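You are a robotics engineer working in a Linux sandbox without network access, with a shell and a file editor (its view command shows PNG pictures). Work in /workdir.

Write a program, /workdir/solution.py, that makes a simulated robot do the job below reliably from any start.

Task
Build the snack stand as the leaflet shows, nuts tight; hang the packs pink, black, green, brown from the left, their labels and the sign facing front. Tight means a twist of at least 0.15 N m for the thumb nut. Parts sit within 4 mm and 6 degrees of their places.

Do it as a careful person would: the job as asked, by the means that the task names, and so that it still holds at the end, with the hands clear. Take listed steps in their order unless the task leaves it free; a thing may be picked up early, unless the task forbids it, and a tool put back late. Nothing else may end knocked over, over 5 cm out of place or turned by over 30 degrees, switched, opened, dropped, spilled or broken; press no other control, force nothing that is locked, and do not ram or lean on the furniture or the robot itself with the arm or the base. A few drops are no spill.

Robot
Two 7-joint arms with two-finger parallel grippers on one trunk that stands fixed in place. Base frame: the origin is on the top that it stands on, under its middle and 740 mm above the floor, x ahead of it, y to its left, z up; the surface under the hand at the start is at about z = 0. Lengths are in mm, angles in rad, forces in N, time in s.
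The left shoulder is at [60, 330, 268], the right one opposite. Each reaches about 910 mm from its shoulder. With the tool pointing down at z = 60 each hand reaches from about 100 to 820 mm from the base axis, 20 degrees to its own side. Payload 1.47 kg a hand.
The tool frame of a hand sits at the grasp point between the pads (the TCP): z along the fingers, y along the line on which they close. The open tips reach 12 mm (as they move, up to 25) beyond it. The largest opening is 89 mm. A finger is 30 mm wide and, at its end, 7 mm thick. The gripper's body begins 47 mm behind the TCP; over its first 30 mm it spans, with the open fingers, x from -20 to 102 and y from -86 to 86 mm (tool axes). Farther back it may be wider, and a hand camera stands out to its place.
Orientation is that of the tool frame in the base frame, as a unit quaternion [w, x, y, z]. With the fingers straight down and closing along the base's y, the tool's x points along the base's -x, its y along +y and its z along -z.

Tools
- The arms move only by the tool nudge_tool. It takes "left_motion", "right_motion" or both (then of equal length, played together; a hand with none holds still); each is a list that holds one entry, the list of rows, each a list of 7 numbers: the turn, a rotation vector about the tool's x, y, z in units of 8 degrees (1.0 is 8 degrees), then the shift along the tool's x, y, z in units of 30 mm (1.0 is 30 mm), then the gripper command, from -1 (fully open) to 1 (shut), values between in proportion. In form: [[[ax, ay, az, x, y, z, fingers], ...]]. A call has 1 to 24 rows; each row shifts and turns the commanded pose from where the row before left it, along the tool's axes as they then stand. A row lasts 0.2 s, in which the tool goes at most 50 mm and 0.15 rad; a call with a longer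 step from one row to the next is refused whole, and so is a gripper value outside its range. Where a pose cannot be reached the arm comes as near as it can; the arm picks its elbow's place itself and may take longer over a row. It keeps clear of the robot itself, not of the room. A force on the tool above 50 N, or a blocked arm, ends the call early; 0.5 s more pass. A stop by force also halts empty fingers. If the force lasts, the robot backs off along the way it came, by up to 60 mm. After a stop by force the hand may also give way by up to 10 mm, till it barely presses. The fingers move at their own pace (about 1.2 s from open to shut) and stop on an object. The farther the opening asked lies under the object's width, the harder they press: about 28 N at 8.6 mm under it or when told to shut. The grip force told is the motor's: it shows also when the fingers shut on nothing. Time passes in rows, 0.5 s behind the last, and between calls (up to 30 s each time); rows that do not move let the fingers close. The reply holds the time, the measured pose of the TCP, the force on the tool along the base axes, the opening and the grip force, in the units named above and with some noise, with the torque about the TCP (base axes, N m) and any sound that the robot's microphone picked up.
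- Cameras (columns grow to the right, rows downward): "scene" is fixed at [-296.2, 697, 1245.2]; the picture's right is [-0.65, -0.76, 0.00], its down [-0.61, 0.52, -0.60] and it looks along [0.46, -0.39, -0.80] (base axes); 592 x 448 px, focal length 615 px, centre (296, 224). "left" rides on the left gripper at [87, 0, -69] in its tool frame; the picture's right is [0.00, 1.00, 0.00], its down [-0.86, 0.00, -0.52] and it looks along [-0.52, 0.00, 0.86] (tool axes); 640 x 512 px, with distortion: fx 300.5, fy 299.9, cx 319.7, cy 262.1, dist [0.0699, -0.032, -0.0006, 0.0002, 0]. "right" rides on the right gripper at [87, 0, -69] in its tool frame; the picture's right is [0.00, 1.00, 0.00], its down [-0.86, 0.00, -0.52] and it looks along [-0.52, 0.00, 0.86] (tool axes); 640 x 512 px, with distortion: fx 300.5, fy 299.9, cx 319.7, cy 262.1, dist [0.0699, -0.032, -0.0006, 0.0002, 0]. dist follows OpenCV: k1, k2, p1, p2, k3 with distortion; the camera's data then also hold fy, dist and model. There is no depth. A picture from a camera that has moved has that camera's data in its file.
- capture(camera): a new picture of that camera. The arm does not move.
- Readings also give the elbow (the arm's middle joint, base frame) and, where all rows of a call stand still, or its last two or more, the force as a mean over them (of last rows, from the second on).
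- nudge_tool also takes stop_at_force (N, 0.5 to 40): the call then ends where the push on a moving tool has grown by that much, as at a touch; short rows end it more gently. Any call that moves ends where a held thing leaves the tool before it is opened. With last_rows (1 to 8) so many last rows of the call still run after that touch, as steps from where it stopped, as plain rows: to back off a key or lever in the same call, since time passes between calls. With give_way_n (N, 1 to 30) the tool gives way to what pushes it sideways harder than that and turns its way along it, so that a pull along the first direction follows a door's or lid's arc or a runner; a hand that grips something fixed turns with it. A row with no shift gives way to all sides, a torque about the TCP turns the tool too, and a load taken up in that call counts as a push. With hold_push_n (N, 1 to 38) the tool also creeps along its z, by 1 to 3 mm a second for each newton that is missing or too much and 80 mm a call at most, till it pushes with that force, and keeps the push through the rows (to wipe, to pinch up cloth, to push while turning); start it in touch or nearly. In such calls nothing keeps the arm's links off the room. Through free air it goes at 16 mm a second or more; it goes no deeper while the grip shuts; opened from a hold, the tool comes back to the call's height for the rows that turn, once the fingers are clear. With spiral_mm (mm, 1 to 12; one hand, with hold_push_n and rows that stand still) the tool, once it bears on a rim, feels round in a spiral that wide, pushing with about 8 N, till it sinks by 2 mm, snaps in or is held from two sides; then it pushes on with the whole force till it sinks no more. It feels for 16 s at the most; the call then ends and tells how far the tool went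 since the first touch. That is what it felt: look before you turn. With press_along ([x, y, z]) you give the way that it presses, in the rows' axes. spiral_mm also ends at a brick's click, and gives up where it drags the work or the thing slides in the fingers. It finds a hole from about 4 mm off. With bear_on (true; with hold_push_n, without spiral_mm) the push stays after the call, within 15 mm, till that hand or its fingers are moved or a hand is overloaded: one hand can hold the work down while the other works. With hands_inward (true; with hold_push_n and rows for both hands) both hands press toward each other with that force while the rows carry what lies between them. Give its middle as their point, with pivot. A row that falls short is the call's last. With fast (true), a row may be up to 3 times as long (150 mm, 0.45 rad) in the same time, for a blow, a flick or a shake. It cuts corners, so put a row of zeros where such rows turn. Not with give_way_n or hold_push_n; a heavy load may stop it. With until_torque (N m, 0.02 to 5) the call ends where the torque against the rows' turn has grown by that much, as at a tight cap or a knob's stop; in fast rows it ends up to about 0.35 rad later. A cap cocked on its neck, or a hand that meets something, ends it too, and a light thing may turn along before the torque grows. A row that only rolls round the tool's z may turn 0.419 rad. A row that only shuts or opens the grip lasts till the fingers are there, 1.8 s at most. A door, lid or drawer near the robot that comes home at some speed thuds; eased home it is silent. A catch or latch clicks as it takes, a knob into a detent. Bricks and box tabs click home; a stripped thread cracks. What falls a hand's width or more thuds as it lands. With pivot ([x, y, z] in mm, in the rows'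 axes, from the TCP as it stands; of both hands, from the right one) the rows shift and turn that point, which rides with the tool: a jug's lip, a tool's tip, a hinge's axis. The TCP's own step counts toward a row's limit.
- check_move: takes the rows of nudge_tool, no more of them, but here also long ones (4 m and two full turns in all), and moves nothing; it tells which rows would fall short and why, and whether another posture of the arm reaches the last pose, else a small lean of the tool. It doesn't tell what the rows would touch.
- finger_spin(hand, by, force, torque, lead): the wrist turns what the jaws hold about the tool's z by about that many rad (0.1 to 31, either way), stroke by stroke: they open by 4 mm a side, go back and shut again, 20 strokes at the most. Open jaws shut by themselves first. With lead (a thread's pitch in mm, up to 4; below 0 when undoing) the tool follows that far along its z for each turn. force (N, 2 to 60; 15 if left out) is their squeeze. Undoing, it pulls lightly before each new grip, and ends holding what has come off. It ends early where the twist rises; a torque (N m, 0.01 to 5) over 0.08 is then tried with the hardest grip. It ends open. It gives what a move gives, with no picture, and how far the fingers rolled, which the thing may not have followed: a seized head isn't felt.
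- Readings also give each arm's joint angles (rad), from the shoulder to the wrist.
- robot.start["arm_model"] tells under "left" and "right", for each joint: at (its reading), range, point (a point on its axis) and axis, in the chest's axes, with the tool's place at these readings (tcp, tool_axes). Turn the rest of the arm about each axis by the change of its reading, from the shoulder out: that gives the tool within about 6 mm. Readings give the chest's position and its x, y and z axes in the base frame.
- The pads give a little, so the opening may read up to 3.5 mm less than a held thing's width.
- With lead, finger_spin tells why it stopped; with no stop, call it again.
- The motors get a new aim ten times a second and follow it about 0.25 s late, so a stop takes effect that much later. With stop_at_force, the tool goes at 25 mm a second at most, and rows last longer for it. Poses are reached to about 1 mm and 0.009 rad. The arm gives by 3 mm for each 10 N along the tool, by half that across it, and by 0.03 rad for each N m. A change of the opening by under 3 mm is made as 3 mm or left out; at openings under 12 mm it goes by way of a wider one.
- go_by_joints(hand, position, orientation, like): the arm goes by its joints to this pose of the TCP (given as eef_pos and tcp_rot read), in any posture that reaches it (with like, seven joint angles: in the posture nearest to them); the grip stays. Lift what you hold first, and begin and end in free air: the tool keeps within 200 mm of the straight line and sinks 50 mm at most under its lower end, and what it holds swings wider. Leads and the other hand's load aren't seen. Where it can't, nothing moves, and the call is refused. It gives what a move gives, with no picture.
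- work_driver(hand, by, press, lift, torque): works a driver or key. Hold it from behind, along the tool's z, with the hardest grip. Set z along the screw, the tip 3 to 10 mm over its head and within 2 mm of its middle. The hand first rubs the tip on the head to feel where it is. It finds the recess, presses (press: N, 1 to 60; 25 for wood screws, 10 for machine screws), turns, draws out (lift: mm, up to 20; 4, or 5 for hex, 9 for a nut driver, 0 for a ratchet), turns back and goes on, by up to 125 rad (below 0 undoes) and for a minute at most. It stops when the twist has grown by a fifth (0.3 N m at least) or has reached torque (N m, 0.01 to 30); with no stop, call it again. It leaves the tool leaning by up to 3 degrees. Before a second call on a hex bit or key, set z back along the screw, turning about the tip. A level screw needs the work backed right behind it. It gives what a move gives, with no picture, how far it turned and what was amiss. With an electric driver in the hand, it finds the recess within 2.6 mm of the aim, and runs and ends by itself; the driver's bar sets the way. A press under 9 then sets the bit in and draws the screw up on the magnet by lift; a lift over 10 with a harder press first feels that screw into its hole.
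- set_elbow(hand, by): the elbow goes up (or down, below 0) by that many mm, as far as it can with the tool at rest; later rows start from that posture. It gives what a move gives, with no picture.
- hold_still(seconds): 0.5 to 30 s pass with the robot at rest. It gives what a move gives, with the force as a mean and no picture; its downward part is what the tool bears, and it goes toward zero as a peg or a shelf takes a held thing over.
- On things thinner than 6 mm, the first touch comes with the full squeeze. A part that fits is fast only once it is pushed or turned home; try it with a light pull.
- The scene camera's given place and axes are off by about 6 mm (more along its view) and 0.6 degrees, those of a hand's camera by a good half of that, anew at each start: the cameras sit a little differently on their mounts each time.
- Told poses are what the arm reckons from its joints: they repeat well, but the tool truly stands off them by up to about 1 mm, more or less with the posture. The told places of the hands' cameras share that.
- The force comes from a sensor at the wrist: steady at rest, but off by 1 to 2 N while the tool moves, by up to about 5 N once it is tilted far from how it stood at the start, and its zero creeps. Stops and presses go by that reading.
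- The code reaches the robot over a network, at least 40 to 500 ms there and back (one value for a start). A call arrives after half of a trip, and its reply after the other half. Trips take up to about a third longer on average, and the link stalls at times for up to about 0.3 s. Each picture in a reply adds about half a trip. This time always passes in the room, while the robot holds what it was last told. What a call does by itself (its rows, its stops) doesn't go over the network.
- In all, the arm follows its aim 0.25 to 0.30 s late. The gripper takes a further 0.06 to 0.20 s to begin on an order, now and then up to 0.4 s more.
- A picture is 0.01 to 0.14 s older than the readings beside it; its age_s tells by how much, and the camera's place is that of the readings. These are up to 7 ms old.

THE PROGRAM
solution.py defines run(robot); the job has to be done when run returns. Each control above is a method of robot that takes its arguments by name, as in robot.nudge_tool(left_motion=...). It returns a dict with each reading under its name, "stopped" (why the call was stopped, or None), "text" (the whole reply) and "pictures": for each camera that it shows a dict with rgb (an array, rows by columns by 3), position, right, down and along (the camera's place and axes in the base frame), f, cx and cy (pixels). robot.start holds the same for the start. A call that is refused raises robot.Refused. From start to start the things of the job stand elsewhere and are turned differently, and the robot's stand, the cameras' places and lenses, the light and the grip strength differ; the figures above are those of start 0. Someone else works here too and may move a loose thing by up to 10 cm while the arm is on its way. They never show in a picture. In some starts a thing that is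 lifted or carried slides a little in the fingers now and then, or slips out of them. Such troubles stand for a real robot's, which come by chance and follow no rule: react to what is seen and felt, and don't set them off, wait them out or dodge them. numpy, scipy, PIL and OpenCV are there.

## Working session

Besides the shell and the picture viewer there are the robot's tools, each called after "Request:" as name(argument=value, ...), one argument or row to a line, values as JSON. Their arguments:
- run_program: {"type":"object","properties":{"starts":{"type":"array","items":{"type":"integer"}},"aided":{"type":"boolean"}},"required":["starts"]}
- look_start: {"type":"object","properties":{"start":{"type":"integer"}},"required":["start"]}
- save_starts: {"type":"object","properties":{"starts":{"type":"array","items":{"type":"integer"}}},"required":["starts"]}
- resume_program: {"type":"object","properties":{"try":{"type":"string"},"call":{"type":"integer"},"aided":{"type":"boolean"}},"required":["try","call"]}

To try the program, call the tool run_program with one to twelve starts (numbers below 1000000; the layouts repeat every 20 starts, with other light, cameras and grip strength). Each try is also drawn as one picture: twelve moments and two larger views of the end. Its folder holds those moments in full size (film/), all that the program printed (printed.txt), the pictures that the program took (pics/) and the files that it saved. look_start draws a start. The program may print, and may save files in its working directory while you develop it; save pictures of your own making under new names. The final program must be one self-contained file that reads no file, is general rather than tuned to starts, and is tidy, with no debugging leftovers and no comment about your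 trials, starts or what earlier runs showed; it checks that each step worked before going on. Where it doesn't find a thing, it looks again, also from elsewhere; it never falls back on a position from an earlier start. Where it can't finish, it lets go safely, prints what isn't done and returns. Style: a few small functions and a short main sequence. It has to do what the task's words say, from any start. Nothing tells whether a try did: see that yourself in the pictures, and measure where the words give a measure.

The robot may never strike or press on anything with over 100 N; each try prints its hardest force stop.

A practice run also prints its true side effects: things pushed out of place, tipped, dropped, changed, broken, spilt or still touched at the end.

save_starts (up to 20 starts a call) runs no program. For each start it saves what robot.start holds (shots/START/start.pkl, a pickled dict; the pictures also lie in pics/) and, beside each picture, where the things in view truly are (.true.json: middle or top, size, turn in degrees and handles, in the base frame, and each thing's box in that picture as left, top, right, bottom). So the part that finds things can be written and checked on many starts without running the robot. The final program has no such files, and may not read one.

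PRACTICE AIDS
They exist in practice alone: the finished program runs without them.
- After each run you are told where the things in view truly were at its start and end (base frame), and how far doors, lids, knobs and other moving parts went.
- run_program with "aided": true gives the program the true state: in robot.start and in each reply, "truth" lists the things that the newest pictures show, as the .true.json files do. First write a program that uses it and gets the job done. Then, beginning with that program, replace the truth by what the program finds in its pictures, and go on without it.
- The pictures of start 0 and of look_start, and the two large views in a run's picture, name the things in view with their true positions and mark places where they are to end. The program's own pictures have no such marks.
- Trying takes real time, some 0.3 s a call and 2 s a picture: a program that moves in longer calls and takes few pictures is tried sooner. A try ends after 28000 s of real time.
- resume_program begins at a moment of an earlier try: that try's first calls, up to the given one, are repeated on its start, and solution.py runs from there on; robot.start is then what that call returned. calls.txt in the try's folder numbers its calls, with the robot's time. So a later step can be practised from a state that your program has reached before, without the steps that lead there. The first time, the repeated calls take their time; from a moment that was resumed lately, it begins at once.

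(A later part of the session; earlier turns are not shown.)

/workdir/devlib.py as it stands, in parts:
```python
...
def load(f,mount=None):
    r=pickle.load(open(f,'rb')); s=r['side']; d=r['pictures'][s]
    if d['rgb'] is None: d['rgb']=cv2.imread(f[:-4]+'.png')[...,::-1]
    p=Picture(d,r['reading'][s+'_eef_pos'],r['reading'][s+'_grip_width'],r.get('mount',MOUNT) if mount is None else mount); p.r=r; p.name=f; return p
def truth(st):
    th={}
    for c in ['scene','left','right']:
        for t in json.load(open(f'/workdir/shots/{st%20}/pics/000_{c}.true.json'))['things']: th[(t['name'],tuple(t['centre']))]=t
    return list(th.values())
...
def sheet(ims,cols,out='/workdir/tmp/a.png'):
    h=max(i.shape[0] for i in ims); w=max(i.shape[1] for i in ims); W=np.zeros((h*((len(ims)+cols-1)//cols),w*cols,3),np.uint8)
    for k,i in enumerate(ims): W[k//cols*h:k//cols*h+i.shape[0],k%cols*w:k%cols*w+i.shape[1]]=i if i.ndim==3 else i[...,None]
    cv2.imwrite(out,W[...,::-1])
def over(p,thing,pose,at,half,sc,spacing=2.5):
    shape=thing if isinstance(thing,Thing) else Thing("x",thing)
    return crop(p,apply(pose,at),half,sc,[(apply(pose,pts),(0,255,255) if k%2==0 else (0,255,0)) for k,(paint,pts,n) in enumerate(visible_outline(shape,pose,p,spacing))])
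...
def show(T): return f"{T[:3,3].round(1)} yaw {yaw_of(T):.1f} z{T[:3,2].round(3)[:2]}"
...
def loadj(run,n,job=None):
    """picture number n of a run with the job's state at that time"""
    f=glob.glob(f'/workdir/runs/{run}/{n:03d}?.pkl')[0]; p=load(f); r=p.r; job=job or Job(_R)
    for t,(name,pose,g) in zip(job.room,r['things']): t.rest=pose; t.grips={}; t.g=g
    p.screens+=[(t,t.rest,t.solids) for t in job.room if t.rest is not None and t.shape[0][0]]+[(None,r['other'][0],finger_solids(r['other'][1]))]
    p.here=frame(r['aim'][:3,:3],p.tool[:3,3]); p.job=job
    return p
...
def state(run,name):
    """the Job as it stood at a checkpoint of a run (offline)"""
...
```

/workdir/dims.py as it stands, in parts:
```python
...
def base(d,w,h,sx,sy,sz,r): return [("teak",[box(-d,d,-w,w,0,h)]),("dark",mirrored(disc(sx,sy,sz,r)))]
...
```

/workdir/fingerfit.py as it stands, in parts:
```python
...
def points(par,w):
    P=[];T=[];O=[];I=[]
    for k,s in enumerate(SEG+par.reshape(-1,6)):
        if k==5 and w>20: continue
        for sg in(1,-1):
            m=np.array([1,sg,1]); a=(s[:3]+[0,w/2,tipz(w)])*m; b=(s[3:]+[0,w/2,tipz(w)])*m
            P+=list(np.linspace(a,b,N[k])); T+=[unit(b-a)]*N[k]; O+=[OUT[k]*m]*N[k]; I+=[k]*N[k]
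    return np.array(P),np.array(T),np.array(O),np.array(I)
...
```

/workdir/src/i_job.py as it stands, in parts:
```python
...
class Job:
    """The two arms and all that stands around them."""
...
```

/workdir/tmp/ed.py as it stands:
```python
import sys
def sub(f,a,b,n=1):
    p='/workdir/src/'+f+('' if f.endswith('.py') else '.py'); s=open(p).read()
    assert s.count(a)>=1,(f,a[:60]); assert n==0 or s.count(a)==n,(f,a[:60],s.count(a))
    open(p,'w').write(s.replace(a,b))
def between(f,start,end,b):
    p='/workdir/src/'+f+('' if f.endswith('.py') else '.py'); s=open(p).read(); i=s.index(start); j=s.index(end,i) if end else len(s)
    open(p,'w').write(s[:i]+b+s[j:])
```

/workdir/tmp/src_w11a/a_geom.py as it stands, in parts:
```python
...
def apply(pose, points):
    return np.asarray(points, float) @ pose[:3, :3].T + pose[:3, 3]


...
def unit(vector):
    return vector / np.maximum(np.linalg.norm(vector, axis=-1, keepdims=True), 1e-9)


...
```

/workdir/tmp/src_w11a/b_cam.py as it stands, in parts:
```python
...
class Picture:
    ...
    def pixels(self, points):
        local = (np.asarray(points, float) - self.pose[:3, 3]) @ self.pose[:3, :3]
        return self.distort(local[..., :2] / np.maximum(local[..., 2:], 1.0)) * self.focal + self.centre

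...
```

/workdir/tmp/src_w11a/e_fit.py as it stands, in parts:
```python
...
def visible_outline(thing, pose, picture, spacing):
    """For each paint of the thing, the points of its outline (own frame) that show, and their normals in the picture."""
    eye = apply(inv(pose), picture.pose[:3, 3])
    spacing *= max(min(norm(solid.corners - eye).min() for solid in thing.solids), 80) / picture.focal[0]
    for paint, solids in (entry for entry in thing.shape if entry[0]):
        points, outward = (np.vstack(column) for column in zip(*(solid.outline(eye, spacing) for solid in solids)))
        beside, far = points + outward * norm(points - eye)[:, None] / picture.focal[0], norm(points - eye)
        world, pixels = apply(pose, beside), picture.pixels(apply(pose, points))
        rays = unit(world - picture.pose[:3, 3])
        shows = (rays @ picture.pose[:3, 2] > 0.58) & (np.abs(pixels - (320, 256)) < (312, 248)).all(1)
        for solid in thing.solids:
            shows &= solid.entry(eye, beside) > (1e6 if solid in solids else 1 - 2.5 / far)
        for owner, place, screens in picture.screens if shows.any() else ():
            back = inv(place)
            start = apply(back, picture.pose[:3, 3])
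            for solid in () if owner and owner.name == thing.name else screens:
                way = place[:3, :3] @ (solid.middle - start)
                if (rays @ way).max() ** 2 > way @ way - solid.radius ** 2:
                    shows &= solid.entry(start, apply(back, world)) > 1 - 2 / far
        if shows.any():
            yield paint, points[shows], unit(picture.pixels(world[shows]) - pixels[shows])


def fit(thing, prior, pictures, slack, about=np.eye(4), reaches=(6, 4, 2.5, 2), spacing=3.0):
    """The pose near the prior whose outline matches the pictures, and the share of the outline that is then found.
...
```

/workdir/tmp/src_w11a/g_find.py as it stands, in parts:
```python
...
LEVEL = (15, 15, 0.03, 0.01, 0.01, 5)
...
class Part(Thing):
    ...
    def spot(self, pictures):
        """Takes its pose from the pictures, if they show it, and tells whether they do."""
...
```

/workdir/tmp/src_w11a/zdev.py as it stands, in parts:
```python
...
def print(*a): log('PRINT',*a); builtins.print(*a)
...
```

```bash
cd /workdir; awk '/-- step 15/{f=1} f' runs/037_start203/log.txt | grep -E "\*|PRINT|picture" | grep -v -E "round up|spot" | sed -E 's/ +/ /g' | awk '/enter/{printf "e%s ",$3; next} {print}' | cut -c1-250
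```

```text
 #549 picture 549l
 * sign check [488.4 -63.2 5.1] y1.4 z[-0.051 -0.001] 0.8 [ 2.684 1.315 -0.068 -0.003 -1.027 0.427]
 #550 picture 550r
 * sign check [489.2 -63.2 5.1] y1.0 z[-0.057 -0. ] 0.66 [ 0.783 -0.011 -0.024 -0.031 -0.337 -0.45 ]
 #558 picture 558l
 * sign in hand [362.6 -46.2 217.2] y2.0 z[-0.022 -0.026] 0.81 [ 0.569 -0.422 -0.168 -1.464 1.345 0.06 ]
 #559 picture 559r
 * sign in hand [360.6 -44.1 222.3] y1.8 z[-0.001 -0.036] 0.45 [-0.072 0.119 -0.204 -0.085 -2.006 -0.123]
 * sign slid? [360.1 -19. 239.4] y1.8 z[-0.002 -0.155] 0.47 0.73 [-14.768 0.189 -4.815 0.175 -8.872 -0.116]
 * sign together [362.1 -33.5 217.3] y2.1 z[-0.023 -0.011] 0.72
 * sign in hand [362.2 -32.9 217.5] y2.1 z[-0.025 -0.01 ] 0.86 [ 0.844 -0.062 -0.079 -0.109 -0.112 -0.019]
 * sign in hand [360.1 -17.7 235.9] y1.8 z[-0.002 -0.166] 0.75 [-2.039 0.253 -0.576 -0.976 -8.915 0.182]
 * rail check [306.7 -50. 177.4] y2.1 z[-0.008 -0.001] 0.84 [-1.073 0.711 -0.203 -0.016 -0.562 -0.022]
 * rail check [306.5 -49.5 177.4] y2.0 z[-0.012 -0.002] 0.8 [-0.109 0.512 0.005 0.005 -0.263 -0.138]
 * rims [321.045 111.637 207.525] [ 335.066 -227.085 207.525] 339.01
e5.67 e5.17 e5.37 e4.97 e5.17 e4.57 e4.57 e4.47 e4.68 PRINT sign: the sign doesn't go in
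 #590 picture 590l
 * sign in hand [357.5 -46.2 217.2] y1.9 z[-0.011 -0.021] 0.85 [ 0.698 -0.06 -0.033 0.043 1.097 0.082]
 #591 picture 591r
 * sign in hand [355.5 -32.3 234.4] y1.6 z[ 0.01 -0.163] 0.75 [-0.953 0.019 -0.306 0.001 -0.303 0.087]
 * sign together [357.2 -43.4 208. ] y1.8 z[-0.011 -0.029] 0.74
 * sign in hand [357.5 -44.3 209. ] y1.9 z[-0.015 -0.02 ] 0.86 [ 0.118 -0.186 -0.319 -0.206 -0.542 -0.051]
 * sign in hand [355.3 -29.3 224.8] y1.6 z[ 0.011 -0.159] 0.78 [-1.356 0.044 -0.939 -1.093 -7.495 0.112]
 * rail check [306.3 -49.9 177.3] y2.1 z[-0.012 -0.002] 0.85 [-0.258 -0.404 -0.083 -0.002 0.033 0.152]
 * rail check [305.9 -49.8 177.4] y2.0 z[-0.014 -0.001] 0.79 [-0.329 0.041 0.073 -0.008 -0.147 -0.106]
 * rims [320.513 111.73 207.625] [ 334.982 -227.068 207.625] 339.11
e-2.42 e6.21 e5.81 e5.59 e5.53 e5.0 e5.09 e4.73 e4.59 e4.82  * re-based [-1.452 2.838 -0.005 -0.052 -0.771 -0.224]
e4.31 e4.27 e4.04 e3.9 e4.19 e3.53 e4.07 e1.65  * home 13.14
PRINT sign: the sign doesn't go home
 #649 picture 649l
 * sign in hand [354.2 -46.6 218.6] y2.0 z[-0.015 -0.021] 0.88 [ 0.028 -0.021 -0.14 -0.068 1.104 -0.048]
 #650 picture 650r
 * sign in hand [351.8 -31.3 233.8] y1.9 z[ 0.016 -0.168] 0.74 [-0.177 -0.203 -0.634 -0.11 -0.605 0.025]
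 * sign together [353.6 -39.3 221.3] y2.0 z[-0.007 -0.045] 0.78
 * sign in hand [353.7 -39.1 222. ] y2.0 z[-0.009 -0.04 ] 0.89 [ 0.751 -0.058 -0.453 -0.102 -0.285 -0.018]
 * sign in hand [351.9 -32. 231. ] y1.9 z[ 0.014 -0.115] 0.76 [-0.657 -0.097 -0.842 -1.078 -4.071 0.029]
 * rail check [305.6 -50. 177.3] y2.1 z[-0.02 -0.002] 0.82 [-0.342 -0.114 -0.049 0. -0.336 0.043]
 * rail check [305.6 -49.9 177.4] y2.0 z[-0.02 -0.002] 0.77 [-0.036 0.039 0.074 -0.002 0.012 -0.086]
 * rims [319.767 111.612 207.648] [ 333.547 -218.238 207.648] 330.14
e2.47  * re-based [ 0.472 -3.77 0.061 -0.288 2.109 0.115]
e8.27 e12.33 e-2.19  * home 6.9
PRINT sign: the sign doesn't go home
 #665 picture 665l
 * sign in hand [488.5 -65.3 238.3] y1.0 z[-0.049 0.016] 0.89 [ 0.751 0.022 -0.38 0.429 -0.963 -0.014]
 #666 picture 666r
 * sign in hand [486.4 -58.8 246.3] y0.8 z[-0.029 -0.042] 0.78 [-0.62 0.038 -0.658 -0.107 -0.548 0.143]
 * re-based [ 3.784 -0.455 1.98 0.415 0.546 0.013]
 * re-based [-2.45 2.597 1.432 -0.194 -1.995 0.391]
e-2.47  #683 picture 683l
 #685 picture 685l
 #687 picture 687l
 #698 picture 698r
 #701 picture 701r
 #703 picture 703r
 #716 picture 716l
 * sign check [489.8 -77.6 5. ] y1.2 z[-0.088 -0.001] 0.81 [ 1.419 4.333 -0.118 0.033 -0.231 0.426]
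 #717 picture 717r
 * sign check [490.4 -77.9 5. ] y0.6 z[-0.093 -0. ] 0.72 [ 0.573 -0.284 -0.031 -0.058 -0.288 -0.59 ]
 #725 picture 725l
 * sign in hand [358.8 -44.1 218.1] y1.7 z[-0.047 -0.034] 0.71 [ 0.745 -0.331 -0.569 -1.612 1.78 0.264]
 #726 picture 726r
 * sign in hand [356.4 -46.8 221.6] y1.5 z[-0.023 -0.009] 0.5 [-0.074 0.115 -0.213 -0.083 -0.499 -0.074]
 * sign slid? [356.2 -27.9 226. ] y1.5 z[-0.027 -0.034] 0.74 0.83 [-16.585 0.163 -2.196 0.184 -1.89 -0.08 ]
 * sign together [355.8 -25.2 220.6] y1.6 z[-0.023 -0.033] 0.77
 * sign in hand [356.1 -25.2 220.9] y1.7 z[-0.024 -0.032] 0.81 [ 0.043 0.103 -0.162 -0.029 -0.075 -0.119]
 * sign in hand [356.3 -26.8 219.6] y1.5 z[-0.027 -0.016] 0.84 [-0.057 0.147 -0.962 0.208 0.982 0.144]
 * rail check [304.2 -50.4 177.4] y2.1 z[-0.023 -0.002] 0.82 [-1.379 -0.467 0.028 0.001 -0.178 0.173]
 * rail check [304. -50.4 177.4] y2.0 z[-0.026 -0.002] 0.81 [-0.219 0.08 0.008 -0.001 -0.15 -0.094]
 * rims [318.032 111.155 207.783] [ 330.039 -208.984 207.783] 320.36
e-2.41 e-0.78  * home 2.95
PRINT sign: the sign doesn't go home
 #736 picture 736l
 * sign in hand [356.1 -48. 220.8] y2.1 z[-0.023 0.001] 0.8 [-0.514 -0.05 -0.338 0.138 -0.14 -0.02 ]
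 #737 picture 737r
 * sign in hand [356. -47.4 216.8] y1.8 z[-0.026 -0. ] 0.83 [-0.142 0.012 -1.145 -0.173 -0.808 -0.008]
 * rail check [304.8 -50.1 177.4] y2.1 z[-0.024 -0.002] 0.85 [ 0.835 0.263 -0.044 0.003 0.093 0.09 ]
 * rail check [304.6 -50.1 177.4] y2.0 z[-0.025 -0.002] 0.77 [-0.166 0.031 0.067 -0.009 -0.059 -0.107]
 * rims [318.617 111.517 207.902] [ 330.945 -210.894 207.902] 322.65
e-3.04 e3.22  * home 2.78
 * re-based [ 2.992 0.19 -0.225 0.452 -0.231 -0.003]
 #747 picture 747l
 #748 picture 748r
 * sign check [325. -48.4 185.9] y2.2 z[0.063 0.002] 0.63 [ 0.301 1.648 -0.001 -0. 2.125 -0.028]
 * re-based [-2.651 -0.814 0.581 -0.516 -0.067 0.133]
```

```bash
cd /workdir && grep -E "sign spot|PRINT|== s" runs/037_start203/log.txt | sed -E 's/ +/ /g'; grep -h "sign spot" runs/037_*/log.txt | sed -E 's/ +/ /g' | cut -c1-80 | head -30
```

```text
 * sign spot 7 [485.2 -31.8 5. ] y1.3 z[-0.026 -0.001] 0.6
== s0 after call 27 t81.0 cpu83
== s1 after call 48 t124.6 cpu84
== s2 after call 68 t170.6 cpu85
== s3 after call 95 t222.3 cpu91
== s4 after call 118 t273.6 cpu101
== s5 after call 143 t324.6 cpu105
== s6 after call 182 t498.9 cpu106
== s7 after call 217 t673.6 cpu107
== s8 after call 253 t757.1 cpu130
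== s9 after call 287 t841.7 cpu156
== s10 after call 314 t904.3 cpu173
== s11 after call 367 t1027.0 cpu203
PRINT pink pack: it slipped from the right hand
 * sign spot 7 [485.6 -35.1 5. ] y0.8 z[-0.042 -0.001] 0.57
== s12 after call 432 t1155.4 cpu214
== s13 after call 461 t1208.1 cpu217
== s14 after call 496 t1267.4 cpu219
== s15 after call 530 t1326.5 cpu221
PRINT sign: the sign doesn't go in
PRINT sign: the sign doesn't go home
PRINT sign: the sign doesn't go home
 * sign spot 7 [487.8 -54.2 5. ] y0.8 z[-0.078 -0.001] 0.61
PRINT sign: the sign doesn't go home
== s16 after call 748 t1687.6 cpu236
 * sign spot 7 [ 472.6 -188.7 5. ] y-4.5 z[-0.034 0.003] 0.77
 * sign spot 7 [485.2 -31.8 5. ] y1.3 z[-0.026 -0.001] 0.6
 * sign spot 7 [485.6 -35.1 5. ] y0.8 z[-0.042 -0.001] 0.57
 * sign spot 7 [487.8 -54.2 5. ] y0.8 z[-0.078 -0.001] 0.61
 * sign spot 7 [420.8 -27.7 5. ] y0.1 z[-0.02 -0. ] 0.72
 * sign spot 7 [ 422.8 -113.4 5. ] y0.1 z[-0.012 -0. ] 0.71
 * sign spot 7 [413.6 -75.5 5. ] y0.7 z[-0.016 -0. ] 0.58
 * sign spot 7 [437.9 8.2 5. ] y-1.3 z[-0.028 0.001] 0.8
 * sign spot 7 [494.1 -87. 5. ] y0.7 z[-0.025 -0. ] 0.69
 * sign spot 7 [ 427.9 -113.8 5. ] y-1.7 z[-0.028 0.001] 0.68
 * sign spot 7 [431.9 -31.5 5. ] y4.1 z[-0.036 -0.003] 0.74
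 * sign spot 7 [421.1 -30.3 5. ] y4.7 z[-0.032 -0.003] 0.72
 * sign spot 7 [421.1 -30.8 5. ] y4.6 z[-0.03 -0.002] 0.73
 * sign spot 7 [430.4 -3.2 5. ] y1.7 z[-0.024 -0.001] 0.77
 * sign spot 7 [432.4 -33. 5. ] y-1.9 z[-0.026 0.001] 0.76
 * sign spot 7 [432.6 -32.8 5. ] y-1.9 z[-0.024 0.001] 0.75
```

```bash
cd /workdir && cat > tmp/t1.py <<'EOF'
from devlib import *
import devlib as D
run='037_start203'
fs=[f for f in sorted(glob.glob(f'/workdir/runs/{run}/???[lr].pkl')) if 370<int(f[-8:-5])<410]
s=state(run,'s12'); print(show(s.sign.rest), show(state(run,'s0').sign.rest)); ims=[]; pics=[]
for f in fs:
    p=loadj(run,int(f[-8:-5]))
    if p.opening<50 or len(pics)==6: continue
    pics.append(p); t=s.sign; T=t.rest.copy(); T[1,3]=-33
    ims.append(over(p,t,T,(0,0,45),(170,170),1.8,5))
print([p.name[-8:] for p in pics])
sheet(ims,3)
for y in range(-70,0,5):
    T=s.sign.rest.copy(); T[1,3]=y; pose,sc=fit(s.sign,T,pics,s.sign.slack); print(y,show(pose),round(sc,3))
EOF
./py tmp/t1.py
```

```text
[485.8 -64.6   5. ] yaw 1.0 z[-0.03 -0.  ] [484. -35.   5.] yaw 1.3 z[-0.04 -0.  ]
['384l.pkl', '386l.pkl', '388l.pkl', '396r.pkl', '398r.pkl', '400r.pkl']
-70 [486.2 -91.4   5.1] yaw 0.9 z[-0.03 -0.  ] 0.505
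-65 [486.1 -86.5   5.1] yaw 1.0 z[-0.03 -0.  ] 0.509
-60 [486.  -81.6   5.1] yaw 1.0 z[-0.03 -0.  ] 0.518
-55 [486.  -76.3   5.1] yaw 0.9 z[-0.03 -0.  ] 0.523
-50 [485.9 -71.3   5. ] yaw 1.0 z[-0.03 -0.  ] 0.529
-45 [485.8 -66.    5. ] yaw 1.0 z[-0.03 -0.  ] 0.533
-40 [485.6 -59.8   5. ] yaw 1.0 z[-0.03 -0.  ] 0.541
-35 [485.4 -47.7   5. ] yaw 1.0 z[-0.03 -0.  ] 0.564
-30 [485.2 -41.4   5. ] yaw 0.9 z[-0.03 -0.  ] 0.57
-25 [485.5 -37.9   5. ] yaw 0.8 z[-0.04 -0.  ] 0.551
-20 [485.7 -35.4   5. ] yaw 0.8 z[-0.04 -0.  ] 0.568
-15 [485.1 -33.8   5. ] yaw 0.9 z[-0.03 -0.  ] 0.619
-10 [484.6 -31.2   5. ] yaw 1.1 z[-0.02 -0.  ] 0.64
-5 [484.7 -27.8   5. ] yaw 1.1 z[-0.02 -0.  ] 0.615
```

View /workdir/tmp/a.png

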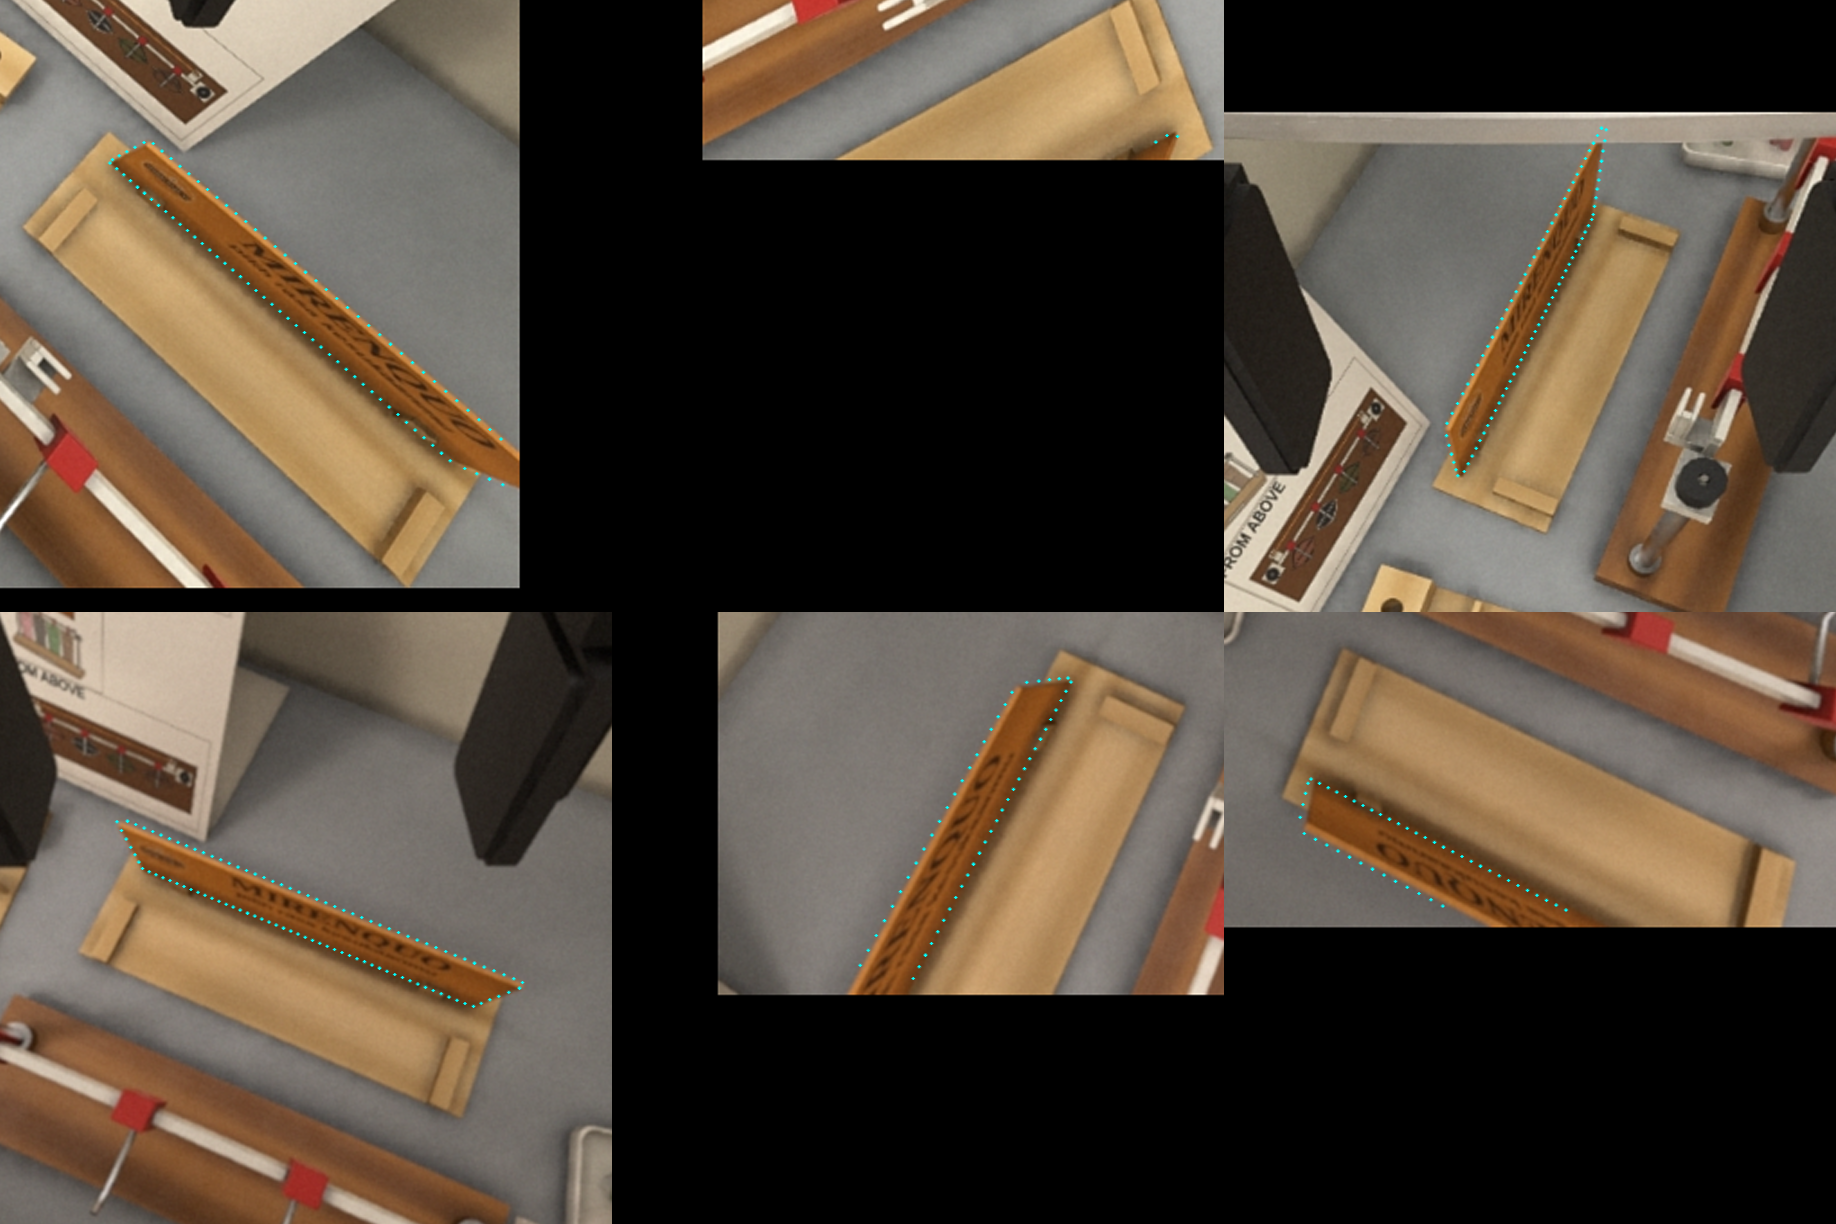

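```bash
cd /workdir && cp -r src tmp/src_w11b && cat > tmp/t2.py <<'EOF'
from devlib import *
import devlib as D,re
names={'base':'stand base','rail':'notched','sign':'stand sign'}
rows=[]
for run in sorted(glob.glob('/workdir/runs/03[467]_start*'))[int(sys.argv[1])::2]:
    st=int(run.split('start')[1]); name=run.split('/')[-1]
    if not os.path.exists(run+'/state_s0.pkl'): continue
    s=state(name,'s0'); P={'l':[],'r':[]}
    for f in sorted(glob.glob(run+'/0[0-3]??.pkl')):
        if len(P[f[-5]])<3:
            p=load(f,getattr(s,'left' if f[-5]=='l' else 'right').mount)
            if p.opening>50: P[f[-5]].append(p)
    pics=P['l']+P['r']; job=Job(D._R); row={'st':st}
    for part in (job.base,job.board,job.rail,job.sign):
        sc=[]; D.note=lambda *a: sc.append(a[-1]); ok=part.spot(pics)
        if part is job.board: c=np.mean([x['centre'] for x in truth(st) if x['name']=='post'],0)[:2]; e=part.rest[:2,3]-c
        else: e=apply(part.rest,{'rail':(6,0,0),'sign':(0,0,45)}.get(part.name,(0,0,0)))[:2]-[x for x in truth(st) if names[part.name] in x['name']][0]['centre'][:2] if ok else np.array([99,99])
        row[part.name]=(*e,sc[-1])
    # per-camera base fits
    for k in 'lr':
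        pose,sc=fit(job.base,job.base.rest,P[k],LEVEL); row[k]=(*(pose-job.base.rest)[:2,3],sc)
    rows.append(row)
pickle.dump(rows,open(f'/workdir/tmp/rows_{sys.argv[2]}{sys.argv[1]}.pkl','wb'))
EOF
cat > tmp/t3.py <<'EOF'
import pickle,sys,numpy as np
np.set_printoptions(precision=2,suppress=True,linewidth=170)
for tag in sys.argv[1:]:
    R=sum((pickle.load(open(f'/workdir/tmp/rows_{tag}{k}.pkl','rb')) for k in (0,1)),[])
    for n in ('base','parts board','rail','sign','l','r'):
        A=np.array([r[n] for r in R]); e=np.hypot(A[:,0],A[:,1]); o=np.argsort(-e)[:3]
        print(tag,n,'mean',A.mean(0),'sd',A.std(0),'min score',A[:,2].min().round(2),'worst',[(R[k]['st'],A[k,:2].round(1).tolist()) for k in o])
EOF
./py tmp/t2.py 0 old & ./py tmp/t2.py 1 old; wait
cat > tmp/e1.py <<'EOF'
from ed import *
sub('e_fit','''            yield paint, points[shows], unit(picture.pixels(world[shows]) - pixels[shows])
''','''            along = unit(picture.pixels(apply(pose, points + np.cross(outward, unit(points - eye)))) - pixels)
            across = picture.pixels(world) - pixels
            yield paint, points[shows], unit(across - along * (across * along).sum(1, keepdims=True))[shows]
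''')
EOF
PYTHONPATH=tmp python tmp/e1.py; ./py tmp/t2.py 0 new & ./py tmp/t2.py 1 new; wait; python tmp/t3.py old new; ./py tmp/t1.py; cat src/b_cam.py | sed -n 1,160p
```

```text
old base mean [-0.35 -0.09  0.88] sd [0.61 0.57 0.05] min score 0.64 worst [(221, [-1.5, -0.6]), (198, [-1.5, 0.1]), (200, [-1.0, -1.0])]
old parts board mean [-1.12  0.11  0.73] sd [0.62 0.52 0.03] min score 0.67 worst [(181, [-2.2, 0.3]), (216, [-2.1, -0.0]), (201, [-1.9, 0.7])]
old rail mean [-0.07  0.25  0.86] sd [0.52 0.49 0.05] min score 0.63 worst [(211, [1.1, 1.1]), (203, [-1.5, -0.5]), (185, [-0.3, 1.1])]
old sign mean [-0.03  0.41  0.73] sd [0.69 2.12 0.05] min score 0.58 worst [(211, [1.6, 11.4]), (203, [-2.6, -2.0]), (221, [-0.6, -3.2])]
old l mean [-0.16 -0.04  0.91] sd [0.5  0.46 0.04] min score 0.81 worst [(184, [-1.6, -0.3]), (229, [0.2, -1.4]), (203, [1.4, 0.2])]
old r mean [-0.02  0.2   0.91] sd [0.34 0.73 0.04] min score 0.82 worst [(203, [-1.5, 4.2]), (213, [-0.1, 0.7]), (200, [-0.7, 0.1])]
new base mean [-0.35 -0.08  0.88] sd [0.61 0.57 0.05] min score 0.64 worst [(221, [-1.5, -0.7]), (200, [-1.0, -1.1]), (201, [-1.4, 0.5])]
new parts board mean [-1.11  0.12  0.73] sd [0.63 0.51 0.03] min score 0.68 worst [(216, [-2.2, 0.1]), (181, [-2.2, 0.3]), (221, [-2.2, 0.1])]
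new rail mean [-0.07  0.25  0.86] sd [0.53 0.46 0.05] min score 0.63 worst [(211, [1.1, 1.1]), (203, [-1.5, -0.3]), (185, [-0.3, 1.2])]
new sign mean [2.87 3.01 0.74] sd [16.5  16.47  0.06] min score 0.54 worst [(203, [99.0, 99.0]), (211, [2.1, 0.3]), (194, [0.7, 1.3])]
new l mean [-0.16 -0.18  0.91] sd [0.5  0.47 0.04] min score 0.82 worst [(184, [-1.6, -0.4]), (229, [0.1, -1.5]), (203, [1.4, 0.2])]
new r mean [-0.02  0.15  0.91] sd [0.34 0.86 0.04] min score 0.82 worst [(203, [-1.5, 4.4]), (221, [0.1, -2.4]), (213, [-0.1, 0.9])]
[485.8 -64.6   5. ] yaw 1.0 z[-0.03 -0.  ] [484. -35.   5.] yaw 1.3 z[-0.04 -0.  ]
['384l.pkl', '386l.pkl', '388l.pkl', '396r.pkl', '398r.pkl', '400r.pkl']
-70 [485. -67.   5.] yaw 0.8 z[-0.03 -0.  ] 0.453
-65 [484.8 -49.8   5. ] yaw 0.7 z[-0.03 -0.  ] 0.486
-60 [484.9 -49.6   5. ] yaw 0.7 z[-0.03 -0.  ] 0.485
-55 [484.9 -49.7   5. ] yaw 0.7 z[-0.03 -0.  ] 0.486
-50 [484.8 -49.6   5. ] yaw 0.7 z[-0.03 -0.  ] 0.486
-45 [484.4 -32.7   5. ] yaw 0.8 z[-0.03 -0.  ] 0.568
-40 [484.4 -32.7   5. ] yaw 0.8 z[-0.02 -0.  ] 0.569
-35 [484.4 -32.6   5. ] yaw 0.8 z[-0.02 -0.  ] 0.568
-30 [484.4 -32.6   5. ] yaw 0.7 z[-0.02 -0.  ] 0.568
-25 [484.4 -32.6   5. ] yaw 0.7 z[-0.02 -0.  ] 0.569
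-20 [484.3 -32.5   5. ] yaw 0.8 z[-0.02 -0.  ] 0.568
-15 [484.9 -13.3   5. ] yaw 0.6 z[-0.04 -0.  ] 0.502
-10 [485. -13.   5.] yaw 0.6 z[-0.04 -0.  ] 0.504
-5 [485. -13.   5.] yaw 0.6 z[-0.04 -0.  ] 0.504


# ---------------------------------------------------------------- pictures

MOUNT = frame(Rotation.from_euler("ZXY", [90, -31.12, 0], degrees=True).as_matrix(), (86.7, 0, -69.2))


def tip_reach(opening):
    """How far the fingertips lie beyond the TCP."""
    return np.sqrt(55 ** 2 - (opening / 2 - 8.9) ** 2) - 30


class Picture:
    """A picture of a hand camera, with the lens and the place of the hand."""

    def __init__(self, data, tcp, opening, mount, screens=()):
        self.rgb = np.ascontiguousarray(data["rgb"], np.uint8)
        left, _, right = np.linalg.svd(np.c_[data["right"], data["down"], data["along"]])
        self.tool = frame(left @ right @ MOUNT[:3, :3].T, tcp)
        self.pose = self.tool @ mount
        self.opening = opening
        self.focal = np.array([data["f"], data.get("fy", data["f"])])
        self.centre = np.array([data["cx"], data["cy"]])
        self.dist = np.array(data.get("dist", np.zeros(5)), float)
        some = self.rgb.reshape(-1, 3)[::7].astype(np.float32)
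        grey = some[(np.ptp(some, axis=1) < 0.3 * some.max(1)) & (np.abs(some.max(1) - 142) < 73)]
        self.even = self.rgb / (np.median(grey, 0) if len(grey) > 500 else np.float32(135))
        self.masks, self.screens = {}, [(None, self.tool, finger_solids(opening)), *screens]

    def distort(self, plane):
        k1, k2, p1, p2, k3 = self.dist
        x, y = plane[..., 0], plane[..., 1]
        r2 = np.minimum(x * x + y * y, 2.2)
        gain = 1 + r2 * (k1 + r2 * (k2 + r2 * k3))
        return np.stack([x * gain + 2 * p1 * x * y + p2 * (r2 + 2 * x * x),
                         y * gain + p1 * (r2 + 2 * y * y) + 2 * p2 * x * y], -1)

    def pixels(self, points):
        local = (np.asarray(points, float) - self.pose[:3, 3]) @ self.pose[:3, :3]
        return self.distort(local[..., :2] / np.maximum(local[..., 2:], 1.0)) * self.focal + self.centre

    def rays(self, pixels):
        """The directions of these pixels, in the camera's axes."""
        seen = (np.asarray(pixels, float) - self.centre) / self.focal
        plane = seen.copy()
        for _ in range(6):
            plane += seen - self.distort(plane)
        return unit(np.concatenate([plane, np.ones_like(plane[..., :1])], -1))


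def sample(image, pixels):
    """The image's values (last axis: its channels) between its pixels."""
    spots = np.asarray(pixels, np.float32).reshape(len(pixels), -1, 2)
    values = cv2.remap(image, spots, None, cv2.INTER_LINEAR, borderMode=cv2.BORDER_REPLICATE)
    return values.reshape(*np.shape(pixels)[:-1], -1)


def find_edges(image, pixels, normals, reach, tint=None):
    """Where the tint (or any colour) changes most steeply along each normal: the offsets (px) and the steps' heights."""
    offsets = np.arange(-reach - 1.5, reach + 1.51, 0.5)
    along = normals[:, ::-1] * [-1, 1]
    profile = sum(sample(image, (pixels + side * along)[:, None] + offsets[:, None] * normals[:, None])
                  for side in (-1, 0, 1)) / 3
    slope = (profile[:, :-4] + profile[:, 1:-3] - profile[:, 3:-1] - profile[:, 4:]) / 1.3
    slope = 2.5 * norm(slope) if tint is None else slope @ np.asarray(tint, float)
    offsets, rows = offsets[2:-2], np.arange(len(pixels))
    best = (np.tanh(slope) * np.exp(-0.5 * (offsets / reach) ** 2)).argmax(1)
    for _ in range(3):
        best = np.clip(best, 1, len(offsets) - 2)
        before, peak, after = (slope[rows, best + step] for step in (-1, 0, 1))
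        found = offsets[best] + 0.5 * np.clip(0.5 * (before - after) / np.minimum(before - 2 * peak + after, -1e-6), -1, 1)
        best = best + np.argmax([before, peak, after], 0) - 1
    return found, peak


# ---------------------------------------------------------------- calibration of a hand camera

FINGER_EDGES = (  # from, to (x, y from the pad, z from the tip), outward, number of points
    ((15.5, 3, -1.9), (15.4, 6, -1.8), Z, 4),
    ((16.4, 6.3, -1.9), (16.6, 6.4, -17.8), Y, 10),
    ((8.5, 13.3, -18.2), (8.4, 13.55, -38.5), Y, 12),
    ((11.3, 0.73, -0.8), (-11.7, 0.63, -1.2), -Y, 10),
    ((-13.9, 0.64, -4), (-14.3, 0.6, -34.1), -Y, 12),
)


def finger_outline(picture):
    """Points on the fingers' outline (base frame) with their normals in the picture."""
    points, normals = [], []
    for start, end, outward, count in FINGER_EDGES:
        for mirror in ((1, 1, 1), (1, -1, 1)):
            line = (np.linspace(start, end, count) + (0, picture.opening / 2, tip_reach(picture.opening))) * mirror
            pixels = picture.pixels(apply(picture.tool, line))
            normal = unit(pixels[-1] - pixels[0])[::-1] * [-1, 1]
            away = picture.pixels(apply(picture.tool, line[0] + outward * mirror)) - pixels[0]
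            points.append(apply(picture.tool, line))
            normals.append(np.tile(normal * np.sign(normal @ away), (count, 1)))
    return np.vstack(points), np.vstack(normals)


def shared_spots(pictures):
    """Rays (camera axes) to spots that two of the pictures share: first, second, ray, ray."""
    sift, found, pairs = cv2.SIFT_create(2000, contrastThreshold=0.02, enable_precise_upscale=True), [], []
    for picture in pictures:
        spots, codes = sift.detectAndCompute(cv2.cvtColor(picture.rgb, cv2.COLOR_RGB2GRAY), None)
        found.append((picture.rays([spot.pt for spot in spots]), codes))
    for i, j in itertools.combinations(range(len(pictures)), 2):
        one, two = pictures[i].pose, pictures[j].pose
        for best, second in cv2.BFMatcher().knnMatch(found[i][1], found[j][1], 2):
            if best.distance < 0.7 * second.distance:
                a, b = found[i][0][best.queryIdx], found[j][0][best.trainIdx]
                system, gap = np.c_[one[:3, :3] @ a, -two[:3, :3] @ b], two[:3, 3] - one[:3, 3]
                depths = np.linalg.lstsq(system, gap, rcond=None)[0]
                if norm(system @ depths - gap) < 14 and 150 < depths.min() and depths.max() < 800:
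                    pairs.append(np.r_[i, j, a, b])
    return np.reshape(pairs, (-1, 8))


def calibrate(finger_pictures, scene_pictures):
    """The camera's place on the hand, from the fingers' outline and from spots seen out of several poses."""
    spots = shared_spots(scene_pictures)
    first, second = spots[:, 0].astype(int), spots[:, 1].astype(int)
    tools = np.array([picture.tool for picture in scene_pictures])

    def mount_all(error):
        for picture in finger_pictures + scene_pictures:
            picture.pose = picture.tool @ MOUNT @ twist(error)

    def contrast(error):
        mount_all(error)
        total = 0.0
        for picture, (points, normals) in zip(finger_pictures, outlines):
            outer, inner = (sample(picture.even, picture.pixels(points) + side * normals).mean(1) for side in (2, -2))
            total += np.clip(outer - inner, -0.3, 0.3).sum()
        return total

    def misfit(error):
        mount_all(error)
        edges = [(((picture.pixels(points) - target) * normals).sum(1) + error[6]) * weight
                 for picture, (points, normals), (target, weight) in zip(finger_pictures, outlines, targets)]
        poses = tools @ MOUNT @ twist(error)
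        a = np.einsum("nij,nj->ni", poses[first, :3, :3], spots[:, 2:5])
        b = np.einsum("nij,nj->ni", poses[second, :3, :3], spots[:, 5:8])
        gap = unit(poses[first, :3, 3] - poses[second, :3, 3])
        skew = (np.cross(a, b) * gap).sum(1) / np.hypot(norm(np.cross(a, gap)), norm(np.cross(b, gap)))
        return np.concatenate(edges + [300 * skew, error / [20, 20, 20, 2, 2, 2, 3]])

    outlines = [finger_outline(picture) for picture in finger_pictures]
    steps = np.arange(-9, 9.1, 1.5)
    error = max((np.r_[x, y, 2 * z, 0, 0, 0, 0] for x in steps for y in steps for z in steps[3:-3]), key=contrast)
    for reach in (5, 3, 2):
        mount_all(error)
        targets = []
        for picture, (points, normals) in zip(finger_pictures, outlines):
            offsets, step = find_edges(picture.even, picture.pixels(points), normals, reach, (-1.5, -1.5, -1.5))
            targets.append((picture.pixels(points) + offsets[:, None] * normals, np.clip(step, 0, 1)))
        error = least_squares(misfit, error, loss="cauchy", f_scale=reach / 4).x
    mount_all(error)
    return MOUNT @ twist(error)
```

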